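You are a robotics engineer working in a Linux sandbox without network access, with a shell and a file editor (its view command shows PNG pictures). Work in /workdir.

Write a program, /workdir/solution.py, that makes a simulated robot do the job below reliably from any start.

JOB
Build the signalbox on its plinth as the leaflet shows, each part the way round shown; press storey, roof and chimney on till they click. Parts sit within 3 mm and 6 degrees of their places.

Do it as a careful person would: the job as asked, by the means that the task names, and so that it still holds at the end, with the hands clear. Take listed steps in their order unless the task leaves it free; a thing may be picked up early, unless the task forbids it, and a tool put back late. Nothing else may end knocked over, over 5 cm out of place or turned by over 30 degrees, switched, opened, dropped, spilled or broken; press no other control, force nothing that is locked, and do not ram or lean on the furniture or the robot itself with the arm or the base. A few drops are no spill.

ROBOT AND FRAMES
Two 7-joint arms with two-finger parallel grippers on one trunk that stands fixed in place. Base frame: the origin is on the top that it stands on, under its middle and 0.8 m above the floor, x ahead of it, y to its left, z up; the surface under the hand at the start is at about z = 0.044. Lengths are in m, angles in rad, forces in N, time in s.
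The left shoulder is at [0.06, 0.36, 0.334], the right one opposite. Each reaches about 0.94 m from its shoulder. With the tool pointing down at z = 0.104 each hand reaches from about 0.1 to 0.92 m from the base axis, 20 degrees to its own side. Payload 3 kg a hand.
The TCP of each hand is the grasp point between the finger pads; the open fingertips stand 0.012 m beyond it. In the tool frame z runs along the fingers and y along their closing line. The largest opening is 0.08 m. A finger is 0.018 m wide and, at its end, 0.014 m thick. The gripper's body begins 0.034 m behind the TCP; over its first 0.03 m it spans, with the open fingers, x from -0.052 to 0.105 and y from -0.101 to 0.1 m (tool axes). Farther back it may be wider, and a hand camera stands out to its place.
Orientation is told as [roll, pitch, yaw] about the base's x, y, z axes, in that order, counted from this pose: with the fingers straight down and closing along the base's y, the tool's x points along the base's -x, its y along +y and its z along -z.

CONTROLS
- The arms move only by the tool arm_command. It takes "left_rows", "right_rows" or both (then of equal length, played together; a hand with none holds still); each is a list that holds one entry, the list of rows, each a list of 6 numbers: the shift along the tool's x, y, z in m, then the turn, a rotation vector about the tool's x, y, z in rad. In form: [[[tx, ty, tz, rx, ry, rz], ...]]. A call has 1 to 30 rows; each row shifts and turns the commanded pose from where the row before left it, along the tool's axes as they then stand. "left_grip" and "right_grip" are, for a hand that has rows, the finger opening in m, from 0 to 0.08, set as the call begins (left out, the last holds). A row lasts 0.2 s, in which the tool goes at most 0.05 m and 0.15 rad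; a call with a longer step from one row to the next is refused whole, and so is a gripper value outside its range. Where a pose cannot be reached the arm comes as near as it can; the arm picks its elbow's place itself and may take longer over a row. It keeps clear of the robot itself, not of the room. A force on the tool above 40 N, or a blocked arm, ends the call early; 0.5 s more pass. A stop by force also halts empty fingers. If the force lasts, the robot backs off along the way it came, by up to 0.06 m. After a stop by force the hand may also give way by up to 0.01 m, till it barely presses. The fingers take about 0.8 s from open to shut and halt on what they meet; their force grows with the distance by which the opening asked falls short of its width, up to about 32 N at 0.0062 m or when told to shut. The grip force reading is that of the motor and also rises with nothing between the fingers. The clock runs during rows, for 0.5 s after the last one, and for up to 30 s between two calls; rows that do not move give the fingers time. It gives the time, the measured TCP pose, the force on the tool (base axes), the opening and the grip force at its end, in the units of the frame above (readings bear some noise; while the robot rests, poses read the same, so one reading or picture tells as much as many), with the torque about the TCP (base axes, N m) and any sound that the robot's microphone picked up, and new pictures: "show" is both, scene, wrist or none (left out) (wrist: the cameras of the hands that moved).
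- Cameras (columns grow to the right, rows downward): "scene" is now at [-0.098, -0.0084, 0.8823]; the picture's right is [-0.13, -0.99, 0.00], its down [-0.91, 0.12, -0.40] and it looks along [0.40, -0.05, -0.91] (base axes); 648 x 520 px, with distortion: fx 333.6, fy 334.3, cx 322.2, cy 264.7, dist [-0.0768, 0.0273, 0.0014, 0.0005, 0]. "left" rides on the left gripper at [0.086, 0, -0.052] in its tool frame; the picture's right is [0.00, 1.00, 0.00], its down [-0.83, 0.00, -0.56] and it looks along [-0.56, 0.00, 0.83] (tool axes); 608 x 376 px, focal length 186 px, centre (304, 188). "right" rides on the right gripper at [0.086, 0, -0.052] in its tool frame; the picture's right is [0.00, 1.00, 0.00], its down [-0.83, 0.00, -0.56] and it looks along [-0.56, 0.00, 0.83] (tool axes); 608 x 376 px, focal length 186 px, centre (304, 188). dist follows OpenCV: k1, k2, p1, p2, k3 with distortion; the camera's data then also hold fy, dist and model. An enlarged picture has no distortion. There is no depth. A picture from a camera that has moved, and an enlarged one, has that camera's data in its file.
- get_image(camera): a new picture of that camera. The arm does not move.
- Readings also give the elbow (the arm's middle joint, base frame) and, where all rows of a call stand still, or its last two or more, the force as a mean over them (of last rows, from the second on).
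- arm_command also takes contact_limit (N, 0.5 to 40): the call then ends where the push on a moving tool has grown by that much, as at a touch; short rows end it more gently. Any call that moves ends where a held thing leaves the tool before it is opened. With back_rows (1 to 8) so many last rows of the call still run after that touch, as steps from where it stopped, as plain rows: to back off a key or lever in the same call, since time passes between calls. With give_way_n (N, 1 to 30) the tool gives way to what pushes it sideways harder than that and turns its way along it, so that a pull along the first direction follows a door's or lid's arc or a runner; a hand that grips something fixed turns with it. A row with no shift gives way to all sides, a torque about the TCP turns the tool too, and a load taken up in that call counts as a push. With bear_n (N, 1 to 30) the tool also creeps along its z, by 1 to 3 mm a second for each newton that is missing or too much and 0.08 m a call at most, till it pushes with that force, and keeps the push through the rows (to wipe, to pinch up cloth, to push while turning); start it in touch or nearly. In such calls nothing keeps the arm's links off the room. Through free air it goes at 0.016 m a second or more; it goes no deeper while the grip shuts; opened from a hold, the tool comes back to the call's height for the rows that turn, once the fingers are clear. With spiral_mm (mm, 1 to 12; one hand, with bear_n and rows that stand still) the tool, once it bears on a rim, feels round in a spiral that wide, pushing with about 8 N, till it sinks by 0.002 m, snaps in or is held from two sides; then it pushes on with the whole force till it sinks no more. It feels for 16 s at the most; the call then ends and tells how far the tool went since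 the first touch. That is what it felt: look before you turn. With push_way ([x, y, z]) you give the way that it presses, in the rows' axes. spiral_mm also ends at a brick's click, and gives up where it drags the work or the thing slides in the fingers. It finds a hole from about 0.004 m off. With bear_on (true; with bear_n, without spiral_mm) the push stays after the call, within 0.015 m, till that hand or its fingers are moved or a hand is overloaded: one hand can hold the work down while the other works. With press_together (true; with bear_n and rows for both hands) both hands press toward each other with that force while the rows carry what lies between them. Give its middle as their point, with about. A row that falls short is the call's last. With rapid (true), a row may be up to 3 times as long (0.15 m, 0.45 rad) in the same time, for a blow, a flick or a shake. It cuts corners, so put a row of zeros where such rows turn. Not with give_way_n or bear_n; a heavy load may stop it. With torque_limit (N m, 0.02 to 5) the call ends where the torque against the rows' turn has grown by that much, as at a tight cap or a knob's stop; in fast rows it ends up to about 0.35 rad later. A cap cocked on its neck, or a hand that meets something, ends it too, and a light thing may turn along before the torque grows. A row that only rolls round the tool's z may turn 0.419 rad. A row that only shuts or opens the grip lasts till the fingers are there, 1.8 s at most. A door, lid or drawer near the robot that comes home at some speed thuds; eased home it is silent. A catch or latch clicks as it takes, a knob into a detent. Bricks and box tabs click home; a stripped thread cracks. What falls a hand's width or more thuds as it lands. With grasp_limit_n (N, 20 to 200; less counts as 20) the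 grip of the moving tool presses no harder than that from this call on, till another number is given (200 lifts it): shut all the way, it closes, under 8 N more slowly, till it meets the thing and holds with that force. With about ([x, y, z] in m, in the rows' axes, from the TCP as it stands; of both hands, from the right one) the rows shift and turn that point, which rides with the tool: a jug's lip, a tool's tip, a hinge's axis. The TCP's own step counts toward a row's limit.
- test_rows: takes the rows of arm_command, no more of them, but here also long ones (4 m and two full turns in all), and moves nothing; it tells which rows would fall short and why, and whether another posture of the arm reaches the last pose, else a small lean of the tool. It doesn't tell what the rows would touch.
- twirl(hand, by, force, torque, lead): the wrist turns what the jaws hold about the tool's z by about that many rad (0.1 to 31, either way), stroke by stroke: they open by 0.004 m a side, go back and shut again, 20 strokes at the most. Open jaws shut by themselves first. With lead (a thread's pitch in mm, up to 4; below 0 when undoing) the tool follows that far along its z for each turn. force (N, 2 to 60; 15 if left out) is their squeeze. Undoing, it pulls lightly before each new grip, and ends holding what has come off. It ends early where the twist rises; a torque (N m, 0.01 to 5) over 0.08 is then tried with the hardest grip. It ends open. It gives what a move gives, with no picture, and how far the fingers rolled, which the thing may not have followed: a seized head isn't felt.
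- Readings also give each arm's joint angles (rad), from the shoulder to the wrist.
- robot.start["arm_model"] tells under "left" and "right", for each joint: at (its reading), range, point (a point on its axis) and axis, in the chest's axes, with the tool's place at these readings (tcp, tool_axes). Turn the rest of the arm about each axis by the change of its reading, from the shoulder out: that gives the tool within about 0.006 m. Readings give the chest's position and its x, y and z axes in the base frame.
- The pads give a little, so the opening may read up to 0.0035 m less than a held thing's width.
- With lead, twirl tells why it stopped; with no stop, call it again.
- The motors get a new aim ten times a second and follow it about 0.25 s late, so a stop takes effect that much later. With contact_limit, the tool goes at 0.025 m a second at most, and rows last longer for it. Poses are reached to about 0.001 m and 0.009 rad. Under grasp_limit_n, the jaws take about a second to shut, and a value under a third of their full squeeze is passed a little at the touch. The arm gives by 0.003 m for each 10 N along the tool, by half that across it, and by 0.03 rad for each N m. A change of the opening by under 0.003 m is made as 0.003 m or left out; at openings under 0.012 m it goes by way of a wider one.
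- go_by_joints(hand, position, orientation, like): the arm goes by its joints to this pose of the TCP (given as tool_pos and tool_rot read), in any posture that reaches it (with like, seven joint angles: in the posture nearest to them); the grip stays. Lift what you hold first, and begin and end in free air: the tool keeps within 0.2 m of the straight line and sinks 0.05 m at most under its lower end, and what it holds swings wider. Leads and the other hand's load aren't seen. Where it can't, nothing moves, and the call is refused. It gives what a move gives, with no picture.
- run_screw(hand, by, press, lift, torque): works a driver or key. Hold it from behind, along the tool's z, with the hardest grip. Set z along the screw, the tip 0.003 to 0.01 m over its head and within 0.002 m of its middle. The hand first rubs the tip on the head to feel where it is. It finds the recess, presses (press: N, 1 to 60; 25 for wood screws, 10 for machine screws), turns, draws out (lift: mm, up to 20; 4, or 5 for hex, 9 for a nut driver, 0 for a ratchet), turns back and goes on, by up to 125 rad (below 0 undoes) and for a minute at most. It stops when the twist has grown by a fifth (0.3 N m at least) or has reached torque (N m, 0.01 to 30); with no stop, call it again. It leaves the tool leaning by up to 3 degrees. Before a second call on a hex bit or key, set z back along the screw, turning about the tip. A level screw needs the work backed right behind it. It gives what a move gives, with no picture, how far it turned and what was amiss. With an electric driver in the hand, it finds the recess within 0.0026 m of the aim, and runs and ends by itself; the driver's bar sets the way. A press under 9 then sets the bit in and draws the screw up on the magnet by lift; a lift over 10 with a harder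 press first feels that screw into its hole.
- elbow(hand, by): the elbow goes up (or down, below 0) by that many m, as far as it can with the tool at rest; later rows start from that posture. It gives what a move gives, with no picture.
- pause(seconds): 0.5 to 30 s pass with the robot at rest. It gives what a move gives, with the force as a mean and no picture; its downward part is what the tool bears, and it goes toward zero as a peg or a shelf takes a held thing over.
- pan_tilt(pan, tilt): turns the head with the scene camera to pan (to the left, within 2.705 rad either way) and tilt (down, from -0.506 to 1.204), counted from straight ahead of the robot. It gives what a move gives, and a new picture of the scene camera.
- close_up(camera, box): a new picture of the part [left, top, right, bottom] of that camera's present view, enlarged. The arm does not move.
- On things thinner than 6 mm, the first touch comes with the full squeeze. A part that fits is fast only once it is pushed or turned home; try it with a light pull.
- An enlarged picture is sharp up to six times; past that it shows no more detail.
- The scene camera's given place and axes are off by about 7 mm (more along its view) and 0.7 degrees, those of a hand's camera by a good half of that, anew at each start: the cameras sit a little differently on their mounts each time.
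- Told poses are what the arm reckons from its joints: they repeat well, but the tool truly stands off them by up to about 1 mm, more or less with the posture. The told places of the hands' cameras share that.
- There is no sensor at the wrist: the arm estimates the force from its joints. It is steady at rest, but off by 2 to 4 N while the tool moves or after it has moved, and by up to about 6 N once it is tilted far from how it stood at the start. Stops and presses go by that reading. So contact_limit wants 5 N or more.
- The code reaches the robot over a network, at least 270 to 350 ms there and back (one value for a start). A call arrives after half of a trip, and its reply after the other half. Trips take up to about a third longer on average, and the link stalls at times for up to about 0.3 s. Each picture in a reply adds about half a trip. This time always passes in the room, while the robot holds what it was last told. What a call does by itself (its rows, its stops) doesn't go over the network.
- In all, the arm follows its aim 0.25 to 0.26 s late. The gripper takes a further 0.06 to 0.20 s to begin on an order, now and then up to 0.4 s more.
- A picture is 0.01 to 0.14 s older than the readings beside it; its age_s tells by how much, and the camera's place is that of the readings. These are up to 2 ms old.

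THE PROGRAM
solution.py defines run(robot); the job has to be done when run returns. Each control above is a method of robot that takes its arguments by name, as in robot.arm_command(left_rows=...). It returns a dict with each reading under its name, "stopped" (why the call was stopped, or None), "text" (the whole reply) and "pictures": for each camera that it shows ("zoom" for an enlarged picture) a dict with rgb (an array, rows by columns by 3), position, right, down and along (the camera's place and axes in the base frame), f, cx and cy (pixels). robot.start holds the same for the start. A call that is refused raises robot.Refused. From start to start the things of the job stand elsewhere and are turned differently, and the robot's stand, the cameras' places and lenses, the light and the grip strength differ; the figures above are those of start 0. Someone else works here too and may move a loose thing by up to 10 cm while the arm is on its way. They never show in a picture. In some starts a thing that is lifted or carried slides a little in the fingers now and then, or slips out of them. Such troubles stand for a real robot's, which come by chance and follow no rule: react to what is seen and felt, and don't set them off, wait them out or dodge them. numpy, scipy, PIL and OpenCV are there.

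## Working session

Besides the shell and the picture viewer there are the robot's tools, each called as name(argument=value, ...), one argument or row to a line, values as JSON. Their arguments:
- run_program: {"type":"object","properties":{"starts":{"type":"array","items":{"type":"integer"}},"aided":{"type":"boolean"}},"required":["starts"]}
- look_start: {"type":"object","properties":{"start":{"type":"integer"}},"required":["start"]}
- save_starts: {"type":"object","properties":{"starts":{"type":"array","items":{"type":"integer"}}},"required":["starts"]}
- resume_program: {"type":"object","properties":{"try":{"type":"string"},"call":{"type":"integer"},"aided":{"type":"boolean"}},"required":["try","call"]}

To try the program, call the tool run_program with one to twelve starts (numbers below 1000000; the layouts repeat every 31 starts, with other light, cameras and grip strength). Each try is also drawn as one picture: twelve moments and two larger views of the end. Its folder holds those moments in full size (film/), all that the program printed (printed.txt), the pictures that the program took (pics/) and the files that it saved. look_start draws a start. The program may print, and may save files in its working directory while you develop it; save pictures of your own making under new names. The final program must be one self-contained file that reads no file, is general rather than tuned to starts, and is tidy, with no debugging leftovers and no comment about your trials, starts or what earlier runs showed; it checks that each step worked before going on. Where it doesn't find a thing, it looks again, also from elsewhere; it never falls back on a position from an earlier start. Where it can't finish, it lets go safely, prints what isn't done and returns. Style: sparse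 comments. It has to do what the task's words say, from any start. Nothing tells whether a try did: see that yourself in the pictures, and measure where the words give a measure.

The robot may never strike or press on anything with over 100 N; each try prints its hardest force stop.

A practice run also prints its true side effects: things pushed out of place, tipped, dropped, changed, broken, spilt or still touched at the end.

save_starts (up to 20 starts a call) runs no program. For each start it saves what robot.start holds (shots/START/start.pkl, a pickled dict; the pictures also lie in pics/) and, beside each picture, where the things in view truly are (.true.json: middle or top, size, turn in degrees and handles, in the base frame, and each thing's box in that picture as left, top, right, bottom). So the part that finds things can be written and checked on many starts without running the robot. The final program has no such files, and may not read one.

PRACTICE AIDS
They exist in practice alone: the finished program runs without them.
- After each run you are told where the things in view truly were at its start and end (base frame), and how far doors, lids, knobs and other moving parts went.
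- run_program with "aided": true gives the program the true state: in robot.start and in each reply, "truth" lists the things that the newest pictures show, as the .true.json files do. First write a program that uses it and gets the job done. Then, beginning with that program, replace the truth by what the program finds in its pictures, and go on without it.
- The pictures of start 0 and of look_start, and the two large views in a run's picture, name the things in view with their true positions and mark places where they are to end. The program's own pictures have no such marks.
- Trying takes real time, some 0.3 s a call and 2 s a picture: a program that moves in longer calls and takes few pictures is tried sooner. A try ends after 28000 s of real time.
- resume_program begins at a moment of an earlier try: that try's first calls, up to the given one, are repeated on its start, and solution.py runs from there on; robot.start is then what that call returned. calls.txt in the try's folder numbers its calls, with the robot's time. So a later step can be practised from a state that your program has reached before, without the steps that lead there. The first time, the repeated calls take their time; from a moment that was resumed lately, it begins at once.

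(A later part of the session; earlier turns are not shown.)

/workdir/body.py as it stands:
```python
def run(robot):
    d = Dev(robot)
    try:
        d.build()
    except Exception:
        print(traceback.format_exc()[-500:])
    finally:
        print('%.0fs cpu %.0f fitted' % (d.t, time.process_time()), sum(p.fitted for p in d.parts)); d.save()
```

```bash
cd /workdir && ls runs | tail -8 && wc -l src/*.py devtail.py body.py && cat runs/013_start36/notes.txt | head -150
```

```text
012_start65
012_start67
012_start68
012_start70
012_start74
012_start77
013_start33
013_start36
  191 src/a_geom.py
  197 src/b_arm.py
  339 src/c_vision.py
  195 src/d_motion.py
  157 src/e_parts.py
  263 src/f_bench.py
   90 src/g_grasp.py
  350 src/h_build.py
   39 devtail.py
    8 body.py
 1829 total
[0 0s p0] REFUSED go_by_joints it found no way there; nothing moved
[1 5s p0] REFUSED go_by_joints it found no way there; nothing moved
[19 37s p7] calibrate [428.5  78.8  23.9] [  0.   -0.  -89.7] [0.87 0.88 0.91 0.93] [0.91 0.59 0.57 0.88]
[31 63s p13] REFUSED go_by_joints it found no way there; nothing moved
[32 67s p13] REFUSED go_by_joints it found no way there; nothing moved
[51 103s p21] calibrate [428.7  79.1  24. ] [  0.   -0.  -89.9] [0.87 0.88 0.91 0.93 0.92 0.9  0.92 0.88] [0.91 0.53 0.58 0.86 0.97 0.96 0.92 0.96]
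[51 103s p21] survey window wall [451.7 258.7  13.7] [-0.3  0.  90.4] off truth [-0.5 -1.3 -0.3] [0.39 0.25 0.24]
[51 103s p21] survey door wall [360.2 260.3  13.1] [ 0.9 -2.9 88.1] off truth [-1.3 -1.2 -0.9] [0.38 0.23 0.22]
[51 103s p21] survey long blind wall [495.3 258.9  16.1] [ 0.9  0.  90.8] off truth [-1.2 -1.   2.1] [0.46 0.35 0.22]
[51 103s p21] survey short blind wall [405.8 258.6  13.5] [ 0.7 -0.8 90.4] off truth [-0.8 -1.8 -0.5] [0.49 0.36 0.35]
[51 103s p21] survey roof [166.7 -68.3   4.1] [-11.2   0.1  83.2] off truth [-0.5 -0.9 -0.2] [0.64 0.62 0.36]
[51 103s p21] survey storey [165.7 168.1   7.8] [-0.9 -9.1  6. ] off truth [ 0.3 -1.9 -0.6] [0.3  0.28 0.12]
[51 103s p21] survey floor [372.1 355.    7.9] [-1.3 11.  80.9] off truth [ 0.1 -2.3 -1.3] [0.39 0.2  0.12]
[51 103s p21] survey stairs [ 293.5 -176.2   14.5] [  0.1   0.6 125.7] off truth [ 0.3 -0.9  0.5] [0.37 0.2  0.12]
[51 103s p21] survey chimney [ 244.4 -419.9   18.1] [  3.   80.  -27.8] off truth [ 0.2 -1.  -0.4] [0.49 0.43 0.31]
[51 103s p21] survey heater [ 257.2 -313.3   12.6] [ -3.1  -1.  -44.1] off truth [ 0.8 -2.1 -1.7] [0.56 0.53 0.34]
[51 103s p21] survey lever frame [ 211.  -279.6   14.5] [  0.3  -0.8 134.3] off truth [ 0.2 -1.7 -0.3] [0.42 0.3  0.28]
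[51 103s p21] ===== long blind wall
[52 120s p21] REFUSED go_by_joints it found no way there; nothing moved
[53 122s p21] REFUSED go_by_joints it found no way there; nothing moved
[60 134s p23] examine long blind wall 0.96 [1. 1.] [0.51 0.41]
[60 134s p23] found long blind wall [496.3 266.    7.5] [-0.1 -4.3 90.2] off truth [-0.8  3.7 -6.6] [0.95 0.71]
[60 134s p23] grasp left 0.87 way 0 merit 0.9 onward 0.99 [ 1.9  0.  48.5] [0. 6. 0.]
[63 143s p24] before grasp 0.88 274 [ 0.16 -0.61  0.54 -0.2   0.28  0.11]
[65 148s p24] gripped 3.6 4.0 [ 2.2 -0.2  0.4]
[67 151s p24] deliver True [ 0. 26.  0.] [0. 0. 0.]
[72 158s p26] steady left 0.88 826 [ 0.35  0.06  0.45 -0.05 -0.06  0.04]
[72 158s p26] steady right 0.95 912 [-0.1   0.7  -0.37 -0.04 -0.03  0.02]
[72 158s p26] gauge 0.97 285 [-4.54 -0.29 -7.96 -0.25 -3.93 -0.18] [np.float64(0.76), np.float64(0.91), np.float64(0.92), np.float64(0.91)]
[73 161s p26] lower None
[75 161s p28] steady left 0.87 723 [ 0.01  0.07  0.5  -0.08 -0.12  0.  ]
[75 161s p28] steady right 0.95 878 [-0.11  0.77 -0.53 -0.04 -0.05  0.02]
[75 161s p28] gauge 0.98 261 [ 0.39 -0.16 -0.08  0.11 -0.31 -0.05] [np.float64(0.92), np.float64(0.9), np.float64(0.91), np.float64(0.91)]
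[76 164s p28]   at [-0.18  0.44 62.03  0.03 -0.17 -0.03] [-1.8 -0.8 -0.2]
[77 166s p28]   at [ 0.02  0.64 55.03  0.03 -0.17  0.03] [-0.7 -0.4 -1.1]
[77 166s p28]   at [ 0.02  0.64 55.03  0.03 -0.17  0.03] [-0.7 -0.4 -1.1]
[78 171s p28]   at [ 0.22 -0.06  3.23  0.03 -0.17  0.03] [-1.8  0.4 -1.4]
[79 173s p28]   at [ 0.22 -0.56  0.23 -0.08 -0.23  0.02] [-2.   1.7  5.9]
[83 177s p30] steady left 0.87 707 [-0.15 -0.16  0.42 -0.19 -0.15 -0.04]
[83 177s p30] steady right 0.96 517 [-0.21  0.43 -0.1   0.09 -0.06 -0.09]
[83 177s p30] misfit 0.99 246 [ 2.96 -0.55  0.05 -0.19 -2.54  0.05]
[83 177s p30] TROUBLE the long blind wall does not sit right
[83 177s p30] REFUSED go_by_joints it found no way there; nothing moved
[92 193s p32] examine long blind wall 0.87 [0.98 0.99] [0.37 0.39]
[92 193s p32] found long blind wall [456.2  73.9  23.1] [  1.4  -0.3 -90. ] off truth [ 0.5 -4.9 -0.9] [0.89 0.88]
[92 193s p32] grasp left 0.97 way 0 merit 0.98 onward 1.0 [ 0.   0.  39.5] [0. 0. 0.]
[98 207s p33] before grasp 0.98 151 [ 0.3  -0.01 -1.09 -0.09  0.08  0.15]
[100 212s p33] gripped 3.6 4.0 [-1.3 -0.2 -1.1]
[102 216s p33] deliver True [ 0. 26.  0.] [0. 0. 0.]
[106 220s p35] steady left 0.89 802 [-0.04 -0.05  0.67 -0.03 -0.13 -0.02]
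[106 220s p35] steady right 0.95 913 [-0.38  0.48 -0.36 -0.04 -0.03 -0.11]
[106 220s p35] gauge 0.99 238 [ 4.73 -0.55 -2.66 -0.23  0.37 -0.19] [np.float64(0.89), np.float64(0.86), np.float64(0.87), np.float64(0.87)]
[107 223s p35] lower None
[109 223s p37] steady left 0.88 772 [-0.11 -0.17  0.43 -0.11 -0.12 -0.08]
[109 223s p37] steady right 0.97 880 [-0.38  0.58 -0.36 -0.03 -0.05 -0.11]
[109 223s p37] gauge 0.98 229 [ 0.59  0.08 -0.05  0.    0.12 -0.02] [np.float64(0.88), np.float64(0.86), np.float64(0.86), np.float64(0.73)]
[110 226s p37]   at [ 0.41  0.12 62.34  0.33  0.06 -0.04] [-1.8 -0.6 -0.3]
[111 228s p37]   at [ 0.41  0.12 54.94  0.33  0.06 -0.16] [-1.1 -0.3  0.1]
[111 228s p37]   at [ 0.41  0.12 54.94  0.33  0.06 -0.16] [-1.1 -0.3  0.1]
[112 233s p37]   at [-0.09 -0.28  3.04  0.22  0.12  0.01] [-0.9  3.1 -0.5]
[113 235s p37]   at [ 0.21 -0.18  0.34  0.22  0.12 -0.04] [-2.3  4.9  7.1]
[117 239s p39] steady left 0.86 782 [ 0.02 -0.19  0.55 -0.17 -0.18 -0.08]
[117 239s p39] steady right 0.95 641 [-0.47  0.33 -0.4  -0.03 -0.02 -0.15]
[117 239s p39] misfit 1.0 253 [-0.03 -0.33  0.    0.04  0.18 -0.14]
[117 239s p39] ===== short blind wall
[117 239s p39] REFUSED go_by_joints it found no way there; nothing moved
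[126 255s p41] examine short blind wall 0.91 [0.99 1.  ] [0.41 0.42]
[126 255s p41] found short blind wall [406.1 259.6  14. ] [-0.  -0.2 90.2] off truth [-0.9 -0.5  0. ] [0.96 0.97]
[126 255s p41] grasp left 0.1 way 0 merit 0.63 onward 0.24 [-16.9   0.   61.7] [  0.  45. 180.]
[130 267s p42] before grasp 1.0 130 [ 0.05 -0.07  0.03  0.08  0.02 -0.05]
[132 271s p42] gripped 3.2 4.0 [-0.8 -0.8  1. ]
[134 274s p42] deliver True [52.  0. 12.] [ 0.  0. 90.]
[141 286s p44] steady left 0.87 734 [-0.02 -0.19  0.15 -0.2   0.05 -0.11]
[141 286s p44] steady right 0.88 584 [-0.39 -0.11 -0.24 -0.02 -0.07 -0.13]
[141 286s p44] gauge 0.99 303 [ 0.01  0.58 -0.07  0.03 -0.56  0.01] [np.float64(0.94), np.float64(0.92), np.float64(0.92), np.float64(0.92)]
[142 288s p44] lower None
[144 288s p46] steady left 0.89 685 [-0.36 -0.05 -0.07 -0.1   0.02 -0.17]
[144 288s p46] steady right 0.87 558 [-0.51 -0.02 -0.25 -0.03 -0.06 -0.14]
[144 288s p46] gauge 0.98 310 [-0.14  0.02 -0.09 -0.06 -0.2  -0.01] [np.float64(0.95), np.float64(0.93), np.float64(0.93), np.float64(0.93)]
[145 291s p46]   at [ 0.2   0.23 50.54 -0.05  0.33 -0.03] [-3.8 -0.8 -0.5]
[146 293s p46]   at [-0.1   0.23 43.64 -0.01  0.33  0.01] [-3.5 -0.5 -0.7]
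[146 293s p46]   at [-0.1   0.23 43.64 -0.01  0.33  0.01] [-3.5 -0.5 -0.7]
[147 297s p46]   at [ 0.1  -0.17  2.84 -0.01  0.33  0.01] [-3.1 -0.7 -1.7]
[148 299s p46]   at [ 0.9  -0.07 -4.56 -0.05  0.33  0.08] [-2.   0.7  7.2]
[152 302s p48] steady left 0.96 819 [-0.3   0.17  0.08 -0.13 -0.02 -0.16]
[152 302s p48] steady right 0.87 507 [-0.71  0.2  -0.43 -0.02 -0.05 -0.16]
[152 302s p48] misfit 1.0 258 [ 0.03 -0.39 -0.29 -0.36 -0.    0.04]
[152 302s p48] ===== window wall
[153 306s p48] REFUSED go_by_joints it found no way there; nothing moved
[154 309s p48] REFUSED go_by_joints it found no way there; nothing moved
[163 324s p50] examine window wall 0.86 [0.97 1.  ] [0.32 0.41]
[163 324s p50] found window wall [450.8 257.7  13.7] [ 0.2  0.5 90.2] off truth [-1.1 -2.1 -0.3] [0.74 0.51]
[163 324s p50] grasp left 0.97 way 0 merit 0.98 onward 1.0 [ 0.   0.  39.5] [0. 0. 0.]
[167 339s p51] before grasp 0.95 208 [ 1.02  1.04  0.4   0.92 -0.13  0.13]
[169 344s p51] gripped 3.4 4.0 [ 0.3 -0.6  0.3]
[171 347s p51] deliver True [  0. -26.   0.] [0. 0. 0.]
[174 353s p52] REFUSED go_by_joints it found no way there; nothing moved
[180 366s p53] steady left 0.91 500 [ 0.11  0.06  0.63 -0.1   0.03 -0.01]
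[180 366s p53] steady right 0.88 831 [ 0.79  0.23  0.37 -0.01 -0.09 -0.12]
[180 366s p53] gauge 0.92 458 [-1.73 -0.51 -0.61 -0.14  0.5  -0.11] [np.float64(0.74), np.float64(0.72), np.float64(0.72), np.float64(0.72)]
[181 368s p53] lower None
[183 368s p55] steady left 0.92 470 [ 0.08  0.07  0.55 -0.13 -0.08 -0.06]
[183 368s p55] steady right 0.92 783 [ 0.85  0.2   0.39 -0.05 -0.12 -0.13]
[183 368s p55] gauge 0.94 446 [ 0.18  0.05 -0.51  0.03 -0.17  0.04] [np.float64(0.74), np.float64(0.72), np.float64(0.72), np.float64(0.72)]
[184 371s p55]   at [ 0.03  0.35 62.15 -0.34 -0.04 -0.03] [ 0.1 -1.  -0.1]
[185 374s p55]   at [ 0.03  0.15 54.95 -0.34 -0.04 -0.03] [ 0.3 -0.9 -0.6]
[185 374s p55]   at [ 0.03  0.15 54.95 -0.34 -0.04 -0.03] [ 0.3 -0.9 -0.6]
[186 378s p55]   at [-0.37 -0.45  2.75 -0.34 -0.04 -0.03] [-0.9  0.4  0. ]
[187 380s p55]   at [ 0.23 -0.55  0.85 -0.34 -0.04 -0.03] [-3.2  1.7  8.1]
[191 384s p57] steady left 0.95 535 [ 0.01 -0.01  0.54 -0.15 -0.07 -0.04]
[191 384s p57] steady right 0.95 619 [ 0.74  0.05  0.45 -0.07 -0.06 -0.1 ]
[191 384s p57] misfit 1.0 525 [ 0.94 -0.13  0.05  0.13 -1.03  0.11]
[191 384s p57] ===== door wall
[200 405s p59] examine door wall 0.75 [0.92 0.92] [0.28 0.3 ]
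[200 405s p59] found door wall [361.  262.3  16.3] [ -0.2 -11.9  90.1] off truth [-1.2 -3.8  1.6] [0.32 0.39]
[200 405s p59] grasp right 0.95 way 0 merit 0.97 onward 0.99 [ 1.1  0.  40.5] [0. 6. 0.]
[205 420s p60] before grasp 0.97 449 [ 1.49  0.65 -0.04 -0.4  -0.29 -0.71]
[207 425s p60] gripped 3.6 4.0 [ 0.7 -1.5  1.5]
[209 428s p60] deliver True [-52.   0.   0.] [  0.   0. -90.]
[214 439s p62] steady right 0.86 420 [-0.11  0.04 -0.19 -0.01 -0.11 -0.17]
[214 439s p62] steady left 0.88 60 [-1.14 -1.5  -0.61  0.01 -0.02  0.01]
[214 439s p62] gauge 0.88 547 [ 2.99 -0.11  1.13 -0.05 10.73 -0.  ] [np.float64(0.79), np.float64(0.8), np.float64(0.8), np.float64(0.8)]
[215 442s p62] lower None
[217 442s p64] steady right 0.94 437 [-0.18  0.04 -0.18 -0.02 -0.03 -0.09]
[217 442s p64] steady left 0.82 49 [-1.15 -1.01 -0.42  0.03 -0.01  0.02]
[217 442s p64] gauge 0.92 492 [ 0.44  0.17  0.96  0.11  0.88 -0.  ] [np.float64(0.87), np.float64(0.85), np.float64(0.85), np.float64(0.85)]
[218 445s p64]   at [-0.48  0.28 62.16  0.09 -0.42 -0.15] [-0.3 -0.7  0.9]
[219 448s p64]   at [-0.58  0.18 54.76  0.09 -0.42 -0.15] [ 0.1 -0.5  1.8]
[219 448s p64]   at [-0.58  0.18 54.76  0.09 -0.42 -0.15] [ 0.1 -0.5  1.8]
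[220 452s p64]   at [-0.58 -0.12  2.66  0.09 -0.42 -0.15] [-0.2  0.7 -0.7]
[221 454s p64]   at [ 0.12  0.38 -0.04  0.2  -0.07 -0.09] [-2.9 -3.   7. ]
[225 458s p66] steady right 0.96 492 [-0.46  0.28  0.34  0.02 -0.01 -0.03]
[225 458s p66] steady left 0.98 44 [-1.48 -1.53 -0.68 -0.04  0.02  0.  ]
[225 458s p66] misfit 0.95 137 [ 2.03  0.76 -0.18  0.61 -4.68 -0.87]
[225 458s p66] TROUBLE the door wall does not sit right
[225 458s p66] TROUBLE no free way for the right arm
[225 458s p66] TROUBLE no free way for the right arm
[225 458s p66] TROUBLE no free way for the right arm
[226 475s p66] stop go_by_joints stopped (right hand): the force on the tool passed its limit at 49 N (the readings are from after the stop); the commanded pose is 
[226 475s p66] TROUBLE stopped (right hand): the force on the tool passed its limit at 49 N (the readings are from after the stop); the commanded pose is now the measured one
[226 475s p66] TROUBLE no free way for the right arm
```

```bash
cd /workdir && cat src/a_geom.py src/b_arm.py
```

```text
import collections
import contextlib
import copy
import itertools

import cv2
import numpy as np
from scipy.spatial import ConvexHull
from scipy.spatial.transform import Rotation

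MM = 1e-3
DEG = np.pi / 180
UP = np.array([0.0, 0.0, 1.0])
DOWN = np.diag([-1.0, 1.0, -1.0, 1.0])


# ---------------------------------------------------------------- poses

def unit(v):
    return v / np.maximum(np.linalg.norm(v, axis=-1, keepdims=True), 1e-12)


def pose(p=(0, 0, 0), turn=(0, 0, 0)):
    T = np.eye(4)
    T[:3, :3] = Rotation.from_rotvec(turn).as_matrix()
    T[:3, 3] = p
    return T


def shift(x=0.0, y=0.0, z=0.0):
    T = np.eye(4)
    T[:3, 3] = x, y, z
    return T


def rot_x(a):
    return pose(turn=(a, 0, 0))


def rot_y(a):
    return pose(turn=(0, a, 0))


def rot_z(a):
    return pose(turn=(0, 0, a))


def inv(T):
    return np.linalg.inv(T)


def apply(T, p):
    return np.asarray(p) @ T[:3, :3].T + T[:3, 3]


def turn_of(T):
    return Rotation.from_matrix(T[..., :3, :3]).as_rotvec()


def gap(A, B):
    return np.linalg.norm(A[:3, 3] - B[:3, 3]), np.linalg.norm(turn_of(inv(A) @ B))


def nudge(T, step):
    """Shift T by step[:3] and turn it about its own origin by step[3:], in outer axes."""
    out = pose(turn=step[3:]) @ T
    out[:3, 3] = T[:3, 3] + step[:3]
    return out


def offset(A, B):
    """The step that nudges A onto B."""
    return np.r_[B[:3, 3] - A[:3, 3], turn_of(B @ inv(A))]


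def blend(A, B, s):
    return nudge(A, s * offset(A, B))


def heading(T):
    return np.arctan2(T[1, 0], T[0, 0])


# ---------------------------------------------------------------- shapes

GREEN, BRICK, BLACK, SLATE, CREAM, WOOD, BUSY, PLAIN, STEEL = range(9)


def block(xs, ys, zs, colour):
    return np.array(list(itertools.product(xs, ys, zs)), float), colour


def rod(x, y, radii, zs, colour, sides=16):
    a = (np.arange(sides) + 0.5) * 2 * np.pi / sides
    rings = [np.c_[x + r * np.cos(a), y + r * np.sin(a), np.full(sides, z)]
             for r, z in zip(np.broadcast_to(radii, 2), zs)]
    return np.vstack(rings), colour


def rim(xs, ys, zs, width, colour):
    (x0, x1), (y0, y1) = xs, ys
    return [block(xs, (y0, y0 + width), zs, colour), block(xs, (y1 - width, y1), zs, colour),
            block((x0, x0 + width), (y0 + width, y1 - width), zs, colour),
            block((x1 - width, x1), (y0 + width, y1 - width), zs, colour)]


def mirrored(pieces, sx=(1, -1), sy=(1, -1)):
    return [(v * (a, b, 1), colour) for a in sx for b in sy for v, colour in pieces]


def sphere(n):
    z, a = 1 - (2 * np.arange(n) + 1) / n, np.arange(n) * np.pi * (3 - np.sqrt(5))
    return np.c_[np.sqrt(1 - z * z) * np.cos(a), np.sqrt(1 - z * z) * np.sin(a), z]


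OUTLOOKS = sphere(240)


class Shape:
    """A union of coloured convex pieces (given in mm), with sample points on its edges and faces."""

    def __init__(self, pieces, spacing=3.0):
        random = np.random.default_rng(0)
        planes, edges, triangles = [], [], []
        for corners, _ in pieces:
            hull = ConvexHull(corners)
            faces = hull.equations
            triangles.append(np.concatenate([corners[hull.simplices] * MM, faces[:, None, :3]], 1))
            faces = faces[[i for i, f in enumerate(faces) if not (np.abs(faces[:i] - f).max(1) < 1e-6).any()]]
            planes.append(faces * (1, 1, 1, MM))
            on = np.abs(corners @ faces[:, :3].T + faces[:, 3]) < 1e-6
            for i, j in zip(*np.nonzero(np.triu(on.astype(int) @ on.T == 2, 1))):
                run = corners[j] - corners[i]
                n = int(np.linalg.norm(run) / spacing + random.random())
                edges += [np.r_[(corners[i] + run * (k + 0.5) / n) * MM, unit(run), faces[on[i] & on[j], :3].ravel()]
                          for k in range(n)]
        self.planes = np.vstack(planes)
        self.first = np.cumsum([0] + [len(p) for p in planes[:-1]])
        self.colours = np.array([colour for _, colour in pieces])
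        self.corners = np.vstack([v for v, _ in pieces]) * MM
        self.corners = self.corners[ConvexHull(self.corners).vertices]
        self.centre = (self.corners.min(0) + self.corners.max(0)) / 2
        self.radius = np.linalg.norm(self.corners - self.centre, axis=1).max()
        edges = random.permutation(np.array(edges))
        self.points, self.runs, self.normal_a, self.normal_b = np.split(edges[self._are_real(edges)], 4, axis=1)
        self.smooth = (self.normal_a * self.normal_b).sum(1) > 0.85
        self._scatter_spots(np.vstack(triangles), random)
        eyes = self.centre + max(0.25, 2 * self.radius) * OUTLOOKS
        self.edge_shows = np.array([self.edges_seen(eye, 400) for eye in eyes])
        self.spot_shows = np.array([self.unhidden(eye, self.spots) for eye in eyes])

    def _scatter_spots(self, triangles, random):
        a, b, c, normals = triangles.transpose(1, 0, 2)
        area = np.linalg.norm(np.cross(b - a, c - a), axis=1)
        k = random.choice(len(area), 4000, p=area / area.sum())
        spots = np.einsum('nk,nkj->nj', random.dirichlet((1, 1, 1), len(k)), triangles[k, :3])
        colour = self.colours[self.piece_at(spots - 0.01 * MM * normals[k])]
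        bare = (self.piece_at(spots + 0.05 * MM * normals[k]) < 0) & (colour < PLAIN)
        order = np.argsort(random.random(bare.sum()) * np.sqrt(np.bincount(colour[bare])[colour[bare]]))[:200]
        self.spots, self.spot_colours = spots[bare][order], colour[bare][order]

    def piece_at(self, p):
        inside = np.maximum.reduceat(p @ self.planes[:, :3].T + self.planes[:, 3], self.first, axis=1) < 0
        return np.where(inside.any(1), len(self.first) - 1 - inside[:, ::-1].argmax(1), -1)

    def _are_real(self, edges):
        """Drop edges that are buried, or are seams in a flat face of one colour."""
        u = edges[:, 6:9]
        v = np.cross(edges[:, 3:6], u)
        ring = np.array([self.piece_at(edges[:, :3] + 0.1 * MM * (np.cos(a) * u + np.sin(a) * v))
                         for a in (np.arange(24) + 0.5) * np.pi / 12])
        filled = (ring >= 0).sum(0)
        colour = self.colours[ring]
        mixed = np.where(ring >= 0, colour, 99).min(0) != np.where(ring >= 0, colour, -1).max(0)
        smooth = (edges[:, 6:9] * edges[:, 9:]).sum(1) > 0.85
        return (filled > 0) & (filled < 24) & ((filled != 12) | mixed | smooth)

    def unhidden(self, eye, points):
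        start = (eye @ self.planes[:, :3].T + self.planes[:, 3]).astype(np.float32)
        rate = ((points - eye) @ self.planes[:, :3].T).astype(np.float32)
        rate[rate == 0] = 1e-12
        t = -start / rate
        enter = np.maximum.reduceat(np.where(rate < 0, t, -np.inf), self.first, axis=1)
        leave = np.minimum.reduceat(np.where(rate > 0, t, np.inf), self.first, axis=1)
        hit = np.where(enter < leave - 1e-5, enter, np.inf).min(1)
        return (1 - hit) * np.linalg.norm(points - eye, axis=1) < 0.3 * MM

    def edges_seen(self, eye, count=None):
        part = slice(count)
        facing_a, facing_b = (((eye - self.points[part]) * n[part]).sum(1) > 0 for n in (self.normal_a, self.normal_b))
        return self.unhidden(eye, self.points[part]) & np.where(self.smooth[part], facing_a != facing_b, facing_a | facing_b)


# ---------------------------------------------------------------- collision boxes

def solid(xs, ys, zs, T=np.eye(4)):
    """An oriented box (given in mm) as one row: centre, axes, half sizes."""
    span = np.array([xs, ys, zs]) * MM
    return np.r_[apply(T, span.mean(1)), T[:3, :3].ravel(), np.abs(span[:, 1] - span[:, 0]) / 2]


def split(boxes):
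    return boxes[..., :3], boxes[..., 3:12].reshape(*boxes.shape[:-1], 3, 3), boxes[..., 12:]


def carried(T, boxes):
    c, R, h = split(np.asarray(boxes))
    turn = T[..., None, :3, :3]
    c = (turn @ c[..., None])[..., 0] + T[..., None, :3, 3]
    return np.concatenate([c, (turn @ R).reshape(*c.shape[:-1], 9), np.broadcast_to(h, c.shape)], -1)


def point_distance(points, boxes):
    c, R, h = split(boxes)
    local = points @ R.transpose(1, 0, 2).reshape(3, -1) - np.einsum('bi,bij->bj', c, R).ravel()
    out = np.abs(local.reshape(*points.shape[:-1], len(boxes), 3)) - h
    return np.sqrt((np.maximum(out, 0) ** 2).sum(-1)) + np.minimum(out.max(-1), 0)


def separation(moving, fixed, enough=0.03):
    """Least separating-axis gap between each set of moving boxes and the fixed boxes."""
    least = np.full(len(moving), enough)
    if not len(fixed):
        return least
    reach = np.linalg.norm(moving[..., 12:], axis=-1)[..., None]
    n, i, j = np.nonzero(point_distance(moving[..., :3], fixed) < reach + enough)
    (ca, Ra, ha), (cb, Rb, hb) = split(moving[n, i]), split(fixed[j])
    R = Ra.transpose(0, 2, 1) @ Rb
    t = ((cb - ca)[:, None] @ Ra)[:, 0]
    A = np.abs(R)
    gaps = [np.abs(t) - ha - (A @ hb[..., None])[..., 0],
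            np.abs((t[:, None] @ R)[:, 0]) - hb - (ha[:, None] @ A)[:, 0]]
    p, q = [1, 2, 0], [2, 0, 1]
    for k, u, v in zip(range(3), p, q):
        length = np.sqrt(np.maximum(1 - R[:, k] ** 2, 0))
        apart = (np.abs(t[:, [v]] * R[:, u] - t[:, [u]] * R[:, v]) - ha[:, [u]] * A[:, v] - ha[:, [v]] * A[:, u]
                 - hb[:, p] * A[:, k][:, q] - hb[:, q] * A[:, k][:, p])
        gaps.append(np.where(length > 0.02, apart / np.maximum(length, 0.02), -1))
    np.minimum.at(least, n, np.hstack(gaps).max(1))
    return least


NOTHING = np.zeros((0, 15))
PALM = np.array([
    solid((-20, 20), (-102, 102), (-108, -34)),
    solid((-53, -20), (-18, 18), (-80, -40)),
    solid((-14, 14), (-15, 15), (-14, 14), shift(0.092, 0, -0.064) @ rot_y(-34 * DEG)),
    solid((-32, 32), (-6, 6), (-6, 6), shift(0.056, 0, -0.084) @ rot_y(-20 * DEG)),
    solid((-45, 45), (-45, 45), (-160, -96)),
    solid((-12, 12), (-104, 104), (-128, -108)),
    solid((-75, -20), (-75, 75), (-150, -108)),
])


def finger_boxes(width):
    w = width / MM / 2
    return np.array([box for s in (1, -1) for box in (
        solid((-9, 9), (s * w, s * (w + 14.5)), (-8, 12)),
        solid((-10, 10), (s * (w + 6), s * (w + 21)), (-18, -8)),
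        solid((-10.5, 10.5), (s * (w + 6), s * (w + 27)), (-34, -18)))])


def hand_boxes(width):
    return np.vstack([PALM, finger_boxes(width)])


ROBOT_BOXES = np.array(
    [solid((-70, 50), (-50, 50), (0, 130)), solid((-25, 25), (-25, 25), (100, 950), rot_y(-9 * DEG))]
    + [box for y in (360, -360) for box in (solid((-100, 135), (y - 95, y + 95), (0, 35)),
                                            solid((-70, 130), (y - 72, y + 72), (0, 150)),
                                            solid((-5, 125), (y - 65, y + 65), (0, 280)))])


# ---------------------------------------------------------------- arm kinematics

def turn_between(axis, u, v):
    return np.arctan2(np.cross(u, v) @ axis, (u * v).sum(-1) - (u @ axis) * (v @ axis))


def two_turns(outer, inner, u, v, side):
    """Angles about two axes at right angles that take u to v, and whether there are any."""
    along_outer, along_inner = v @ outer, u @ inner
    rest = (v * v).sum(-1) - along_outer ** 2 - along_inner ** 2
    between = (np.multiply.outer(along_outer, outer) + np.multiply.outer(along_inner, inner)
               + np.multiply.outer(side * np.sqrt(np.abs(rest)), np.cross(outer, inner)))
    return turn_between(outer, between, v), turn_between(inner, u, between), rest > 0


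class Kinematics:
    def __init__(self, model, chest):
        self.zero = np.array(model['at'])
        self.low, self.high = np.array(model['range']).T
        self.axes = unit(np.array(model['axis']))
        self.points = np.array(model['point']) + chest
        self.tool = np.eye(4)
        self.tool[:3, :3] = Rotation.from_matrix(np.array(model['tool_axes']).T).as_matrix()
        self.tool[:3, 3] = np.array(model['tcp']) + chest
        self.cross = np.array([np.cross(np.eye(3), a) for a in self.axes])
        self._place_balls()

    def _place_balls(self):
        shoulder, _, upper, elbow, wrist = self.points[:5]
        a = self.axes
        fore = a[4] * np.sign(a[4] @ (wrist - elbow))
        balls = [(0, shoulder + s * 0.06 * a[1], 0.072) for s in (1, -1)]
        balls += [(1, shoulder + s * (upper - shoulder), 0.062) for s in (0.35, 0.6, 0.85)]
        balls += [(2, elbow + s * 0.055 * a[3], 0.068) for s in (1, -1)]
        balls += [(4, wrist - back * fore - out * a[5], r) for back, out, r in (
            (0.34, 0, 0.062), (0.28, 0, 0.062), (0.21, 0, 0.06), (0.14, 0.04, 0.05),
            (0.07, 0.07, 0.045), (0, 0.07, 0.058), (0, 0, 0.055))]
        balls += [(5, apply(self.tool, (0, 0, z)), 0.05) for z in (-0.19, -0.25)]
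        balls += [(5, (wrist + apply(self.tool, (0, 0, -0.21))) / 2, 0.055)]
        self.arm_balls = len(balls)
        balls += [(6, apply(self.tool, p), r) for p, r in (
            ((0, 0, -0.135), 0.06), ((0, 0, -0.07), 0.055), ((0, 0.07, -0.075), 0.048),
            ((0, -0.07, -0.075), 0.048), ((0.09, 0, -0.065), 0.028),
            ((0, 0.04, -0.008), 0.03), ((0, -0.04, -0.008), 0.03))]
        self.ball_link, self.ball_at, self.ball_size = (np.array(x) for x in zip(*balls))

    def spin(self, joint, angles):
        t, K = np.asarray(angles)[:, None, None], self.cross[joint]
        return np.eye(3) + np.sin(t) * K + (1 - np.cos(t)) * (K @ K)

    def frames(self, q):
        t = (np.atleast_2d(q) - self.zero)[..., None, None]
        G = np.zeros((len(t), 7, 4, 4))
        G[..., :3, :3] = np.eye(3) + np.sin(t) * self.cross + (1 - np.cos(t)) * (self.cross @ self.cross)
        G[..., :3, 3] = self.points - (G[..., :3, :3] @ self.points[..., None])[..., 0]
        G[..., 3, 3] = 1
        for i in range(1, 7):
            G[:, i] = G[:, i - 1] @ G[:, i]
        return G

    def forward(self, q):
        return self.frames(q)[:, 6] @ self.tool

    def balls(self, q):
        G = self.frames(q)[:, self.ball_link]
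        return (G[..., :3, :3] @ self.ball_at[..., None])[..., 0] + G[..., :3, 3]

    def follow(self, goals, q, steps=6):
        """Postures that the arm comes to when it moves from q to nearby tool poses, and whether it gets there."""
        q = np.array(q, float)
        for k in range(steps + 1):
            G = self.frames(q)
            T = G[:, 6] @ self.tool
            error = np.c_[goals[:, :3, 3] - T[:, :3, 3],
                          0.3 * turn_of(goals[:, :3, :3] @ T[:, :3, :3].transpose(0, 2, 1))]
            if k == steps:
                return q, np.linalg.norm(error, axis=1) < 0.001
            axes = (G[..., :3, :3] @ self.axes[..., None])[..., 0]
            points = (G[..., :3, :3] @ self.points[..., None])[..., 0] + G[..., :3, 3]
            Jt = np.concatenate([np.cross(axes, T[:, None, :3, 3] - points), 0.3 * axes], 2)
            step = (Jt @ np.linalg.solve(Jt.transpose(0, 2, 1) @ Jt + 1e-4 * np.eye(6), error[..., None]))[..., 0]
            q += step / np.maximum(1, np.abs(step).max(1, keepdims=True) / 0.25)
            q = np.clip(q, self.low + 0.03, self.high - 0.03)

    def postures(self, goals, rolls=40):
        """All postures for a batch of tool poses, over a sweep of the last joint: which pose, and joint angles."""
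        a, p = self.axes, self.points
        shoulder, elbow, wrist = p[0], p[3], p[4]
        which = np.repeat(np.arange(len(goals)), rolls)
        t7 = np.tile(np.linspace(self.low[6] + 0.1, self.high[6] - 0.1, rolls), len(goals)) - self.zero[6]
        G = (goals @ inv(self.tool))[which]
        R6 = G[:, :3, :3] @ self.spin(6, -t7)
        to_shoulder = shoulder - (R6 @ (wrist - p[6]) + G[:, :3, :3] @ p[6] + G[:, :3, 3])
        fore, upper = wrist - elbow, shoulder - elbow
        bend = (fore @ fore + upper @ upper - (to_shoulder ** 2).sum(1)) / (2 * np.sqrt((fore @ fore) * (upper @ upper)))
        now = turn_between(a[3], fore, upper)
        t4 = now - np.sign(now) * np.arccos(np.clip(bend, -1, 1))
        R4 = self.spin(3, t4)
        found = []
        for side in (1, -1):
            t5, t6, fits = two_turns(a[4], a[5], (to_shoulder[:, None] @ R6)[:, 0], upper @ R4 - fore, side)
            R3 = R6 @ (R4 @ self.spin(4, t5) @ self.spin(5, t6)).transpose(0, 2, 1)
            for flip in (1, -1):
                t1, t2, _ = two_turns(a[0], a[1], a[2], R3 @ a[2], flip)
                rest = (self.spin(0, t1) @ self.spin(1, t2)).transpose(0, 2, 1) @ R3
                q = self.zero + np.c_[t1, t2, turn_between(a[2], a[1], rest @ a[1]), t4, t5, t6, t7]
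                middle = (self.low + self.high) / 2
                q = (q - middle + np.pi) % (2 * np.pi) + middle - np.pi
                good = fits & (np.abs(bend) < 1) & (self.slack(q) > 0.05) & (np.abs(q[:, 2]) < 2.0)
                found.append(np.c_[which, q][good])
        found = np.vstack(found)
        return found[:, 0].astype(int), found[:, 1:]

    def slack(self, q):
        return np.minimum(q - self.low, self.high - q).min(-1)
```

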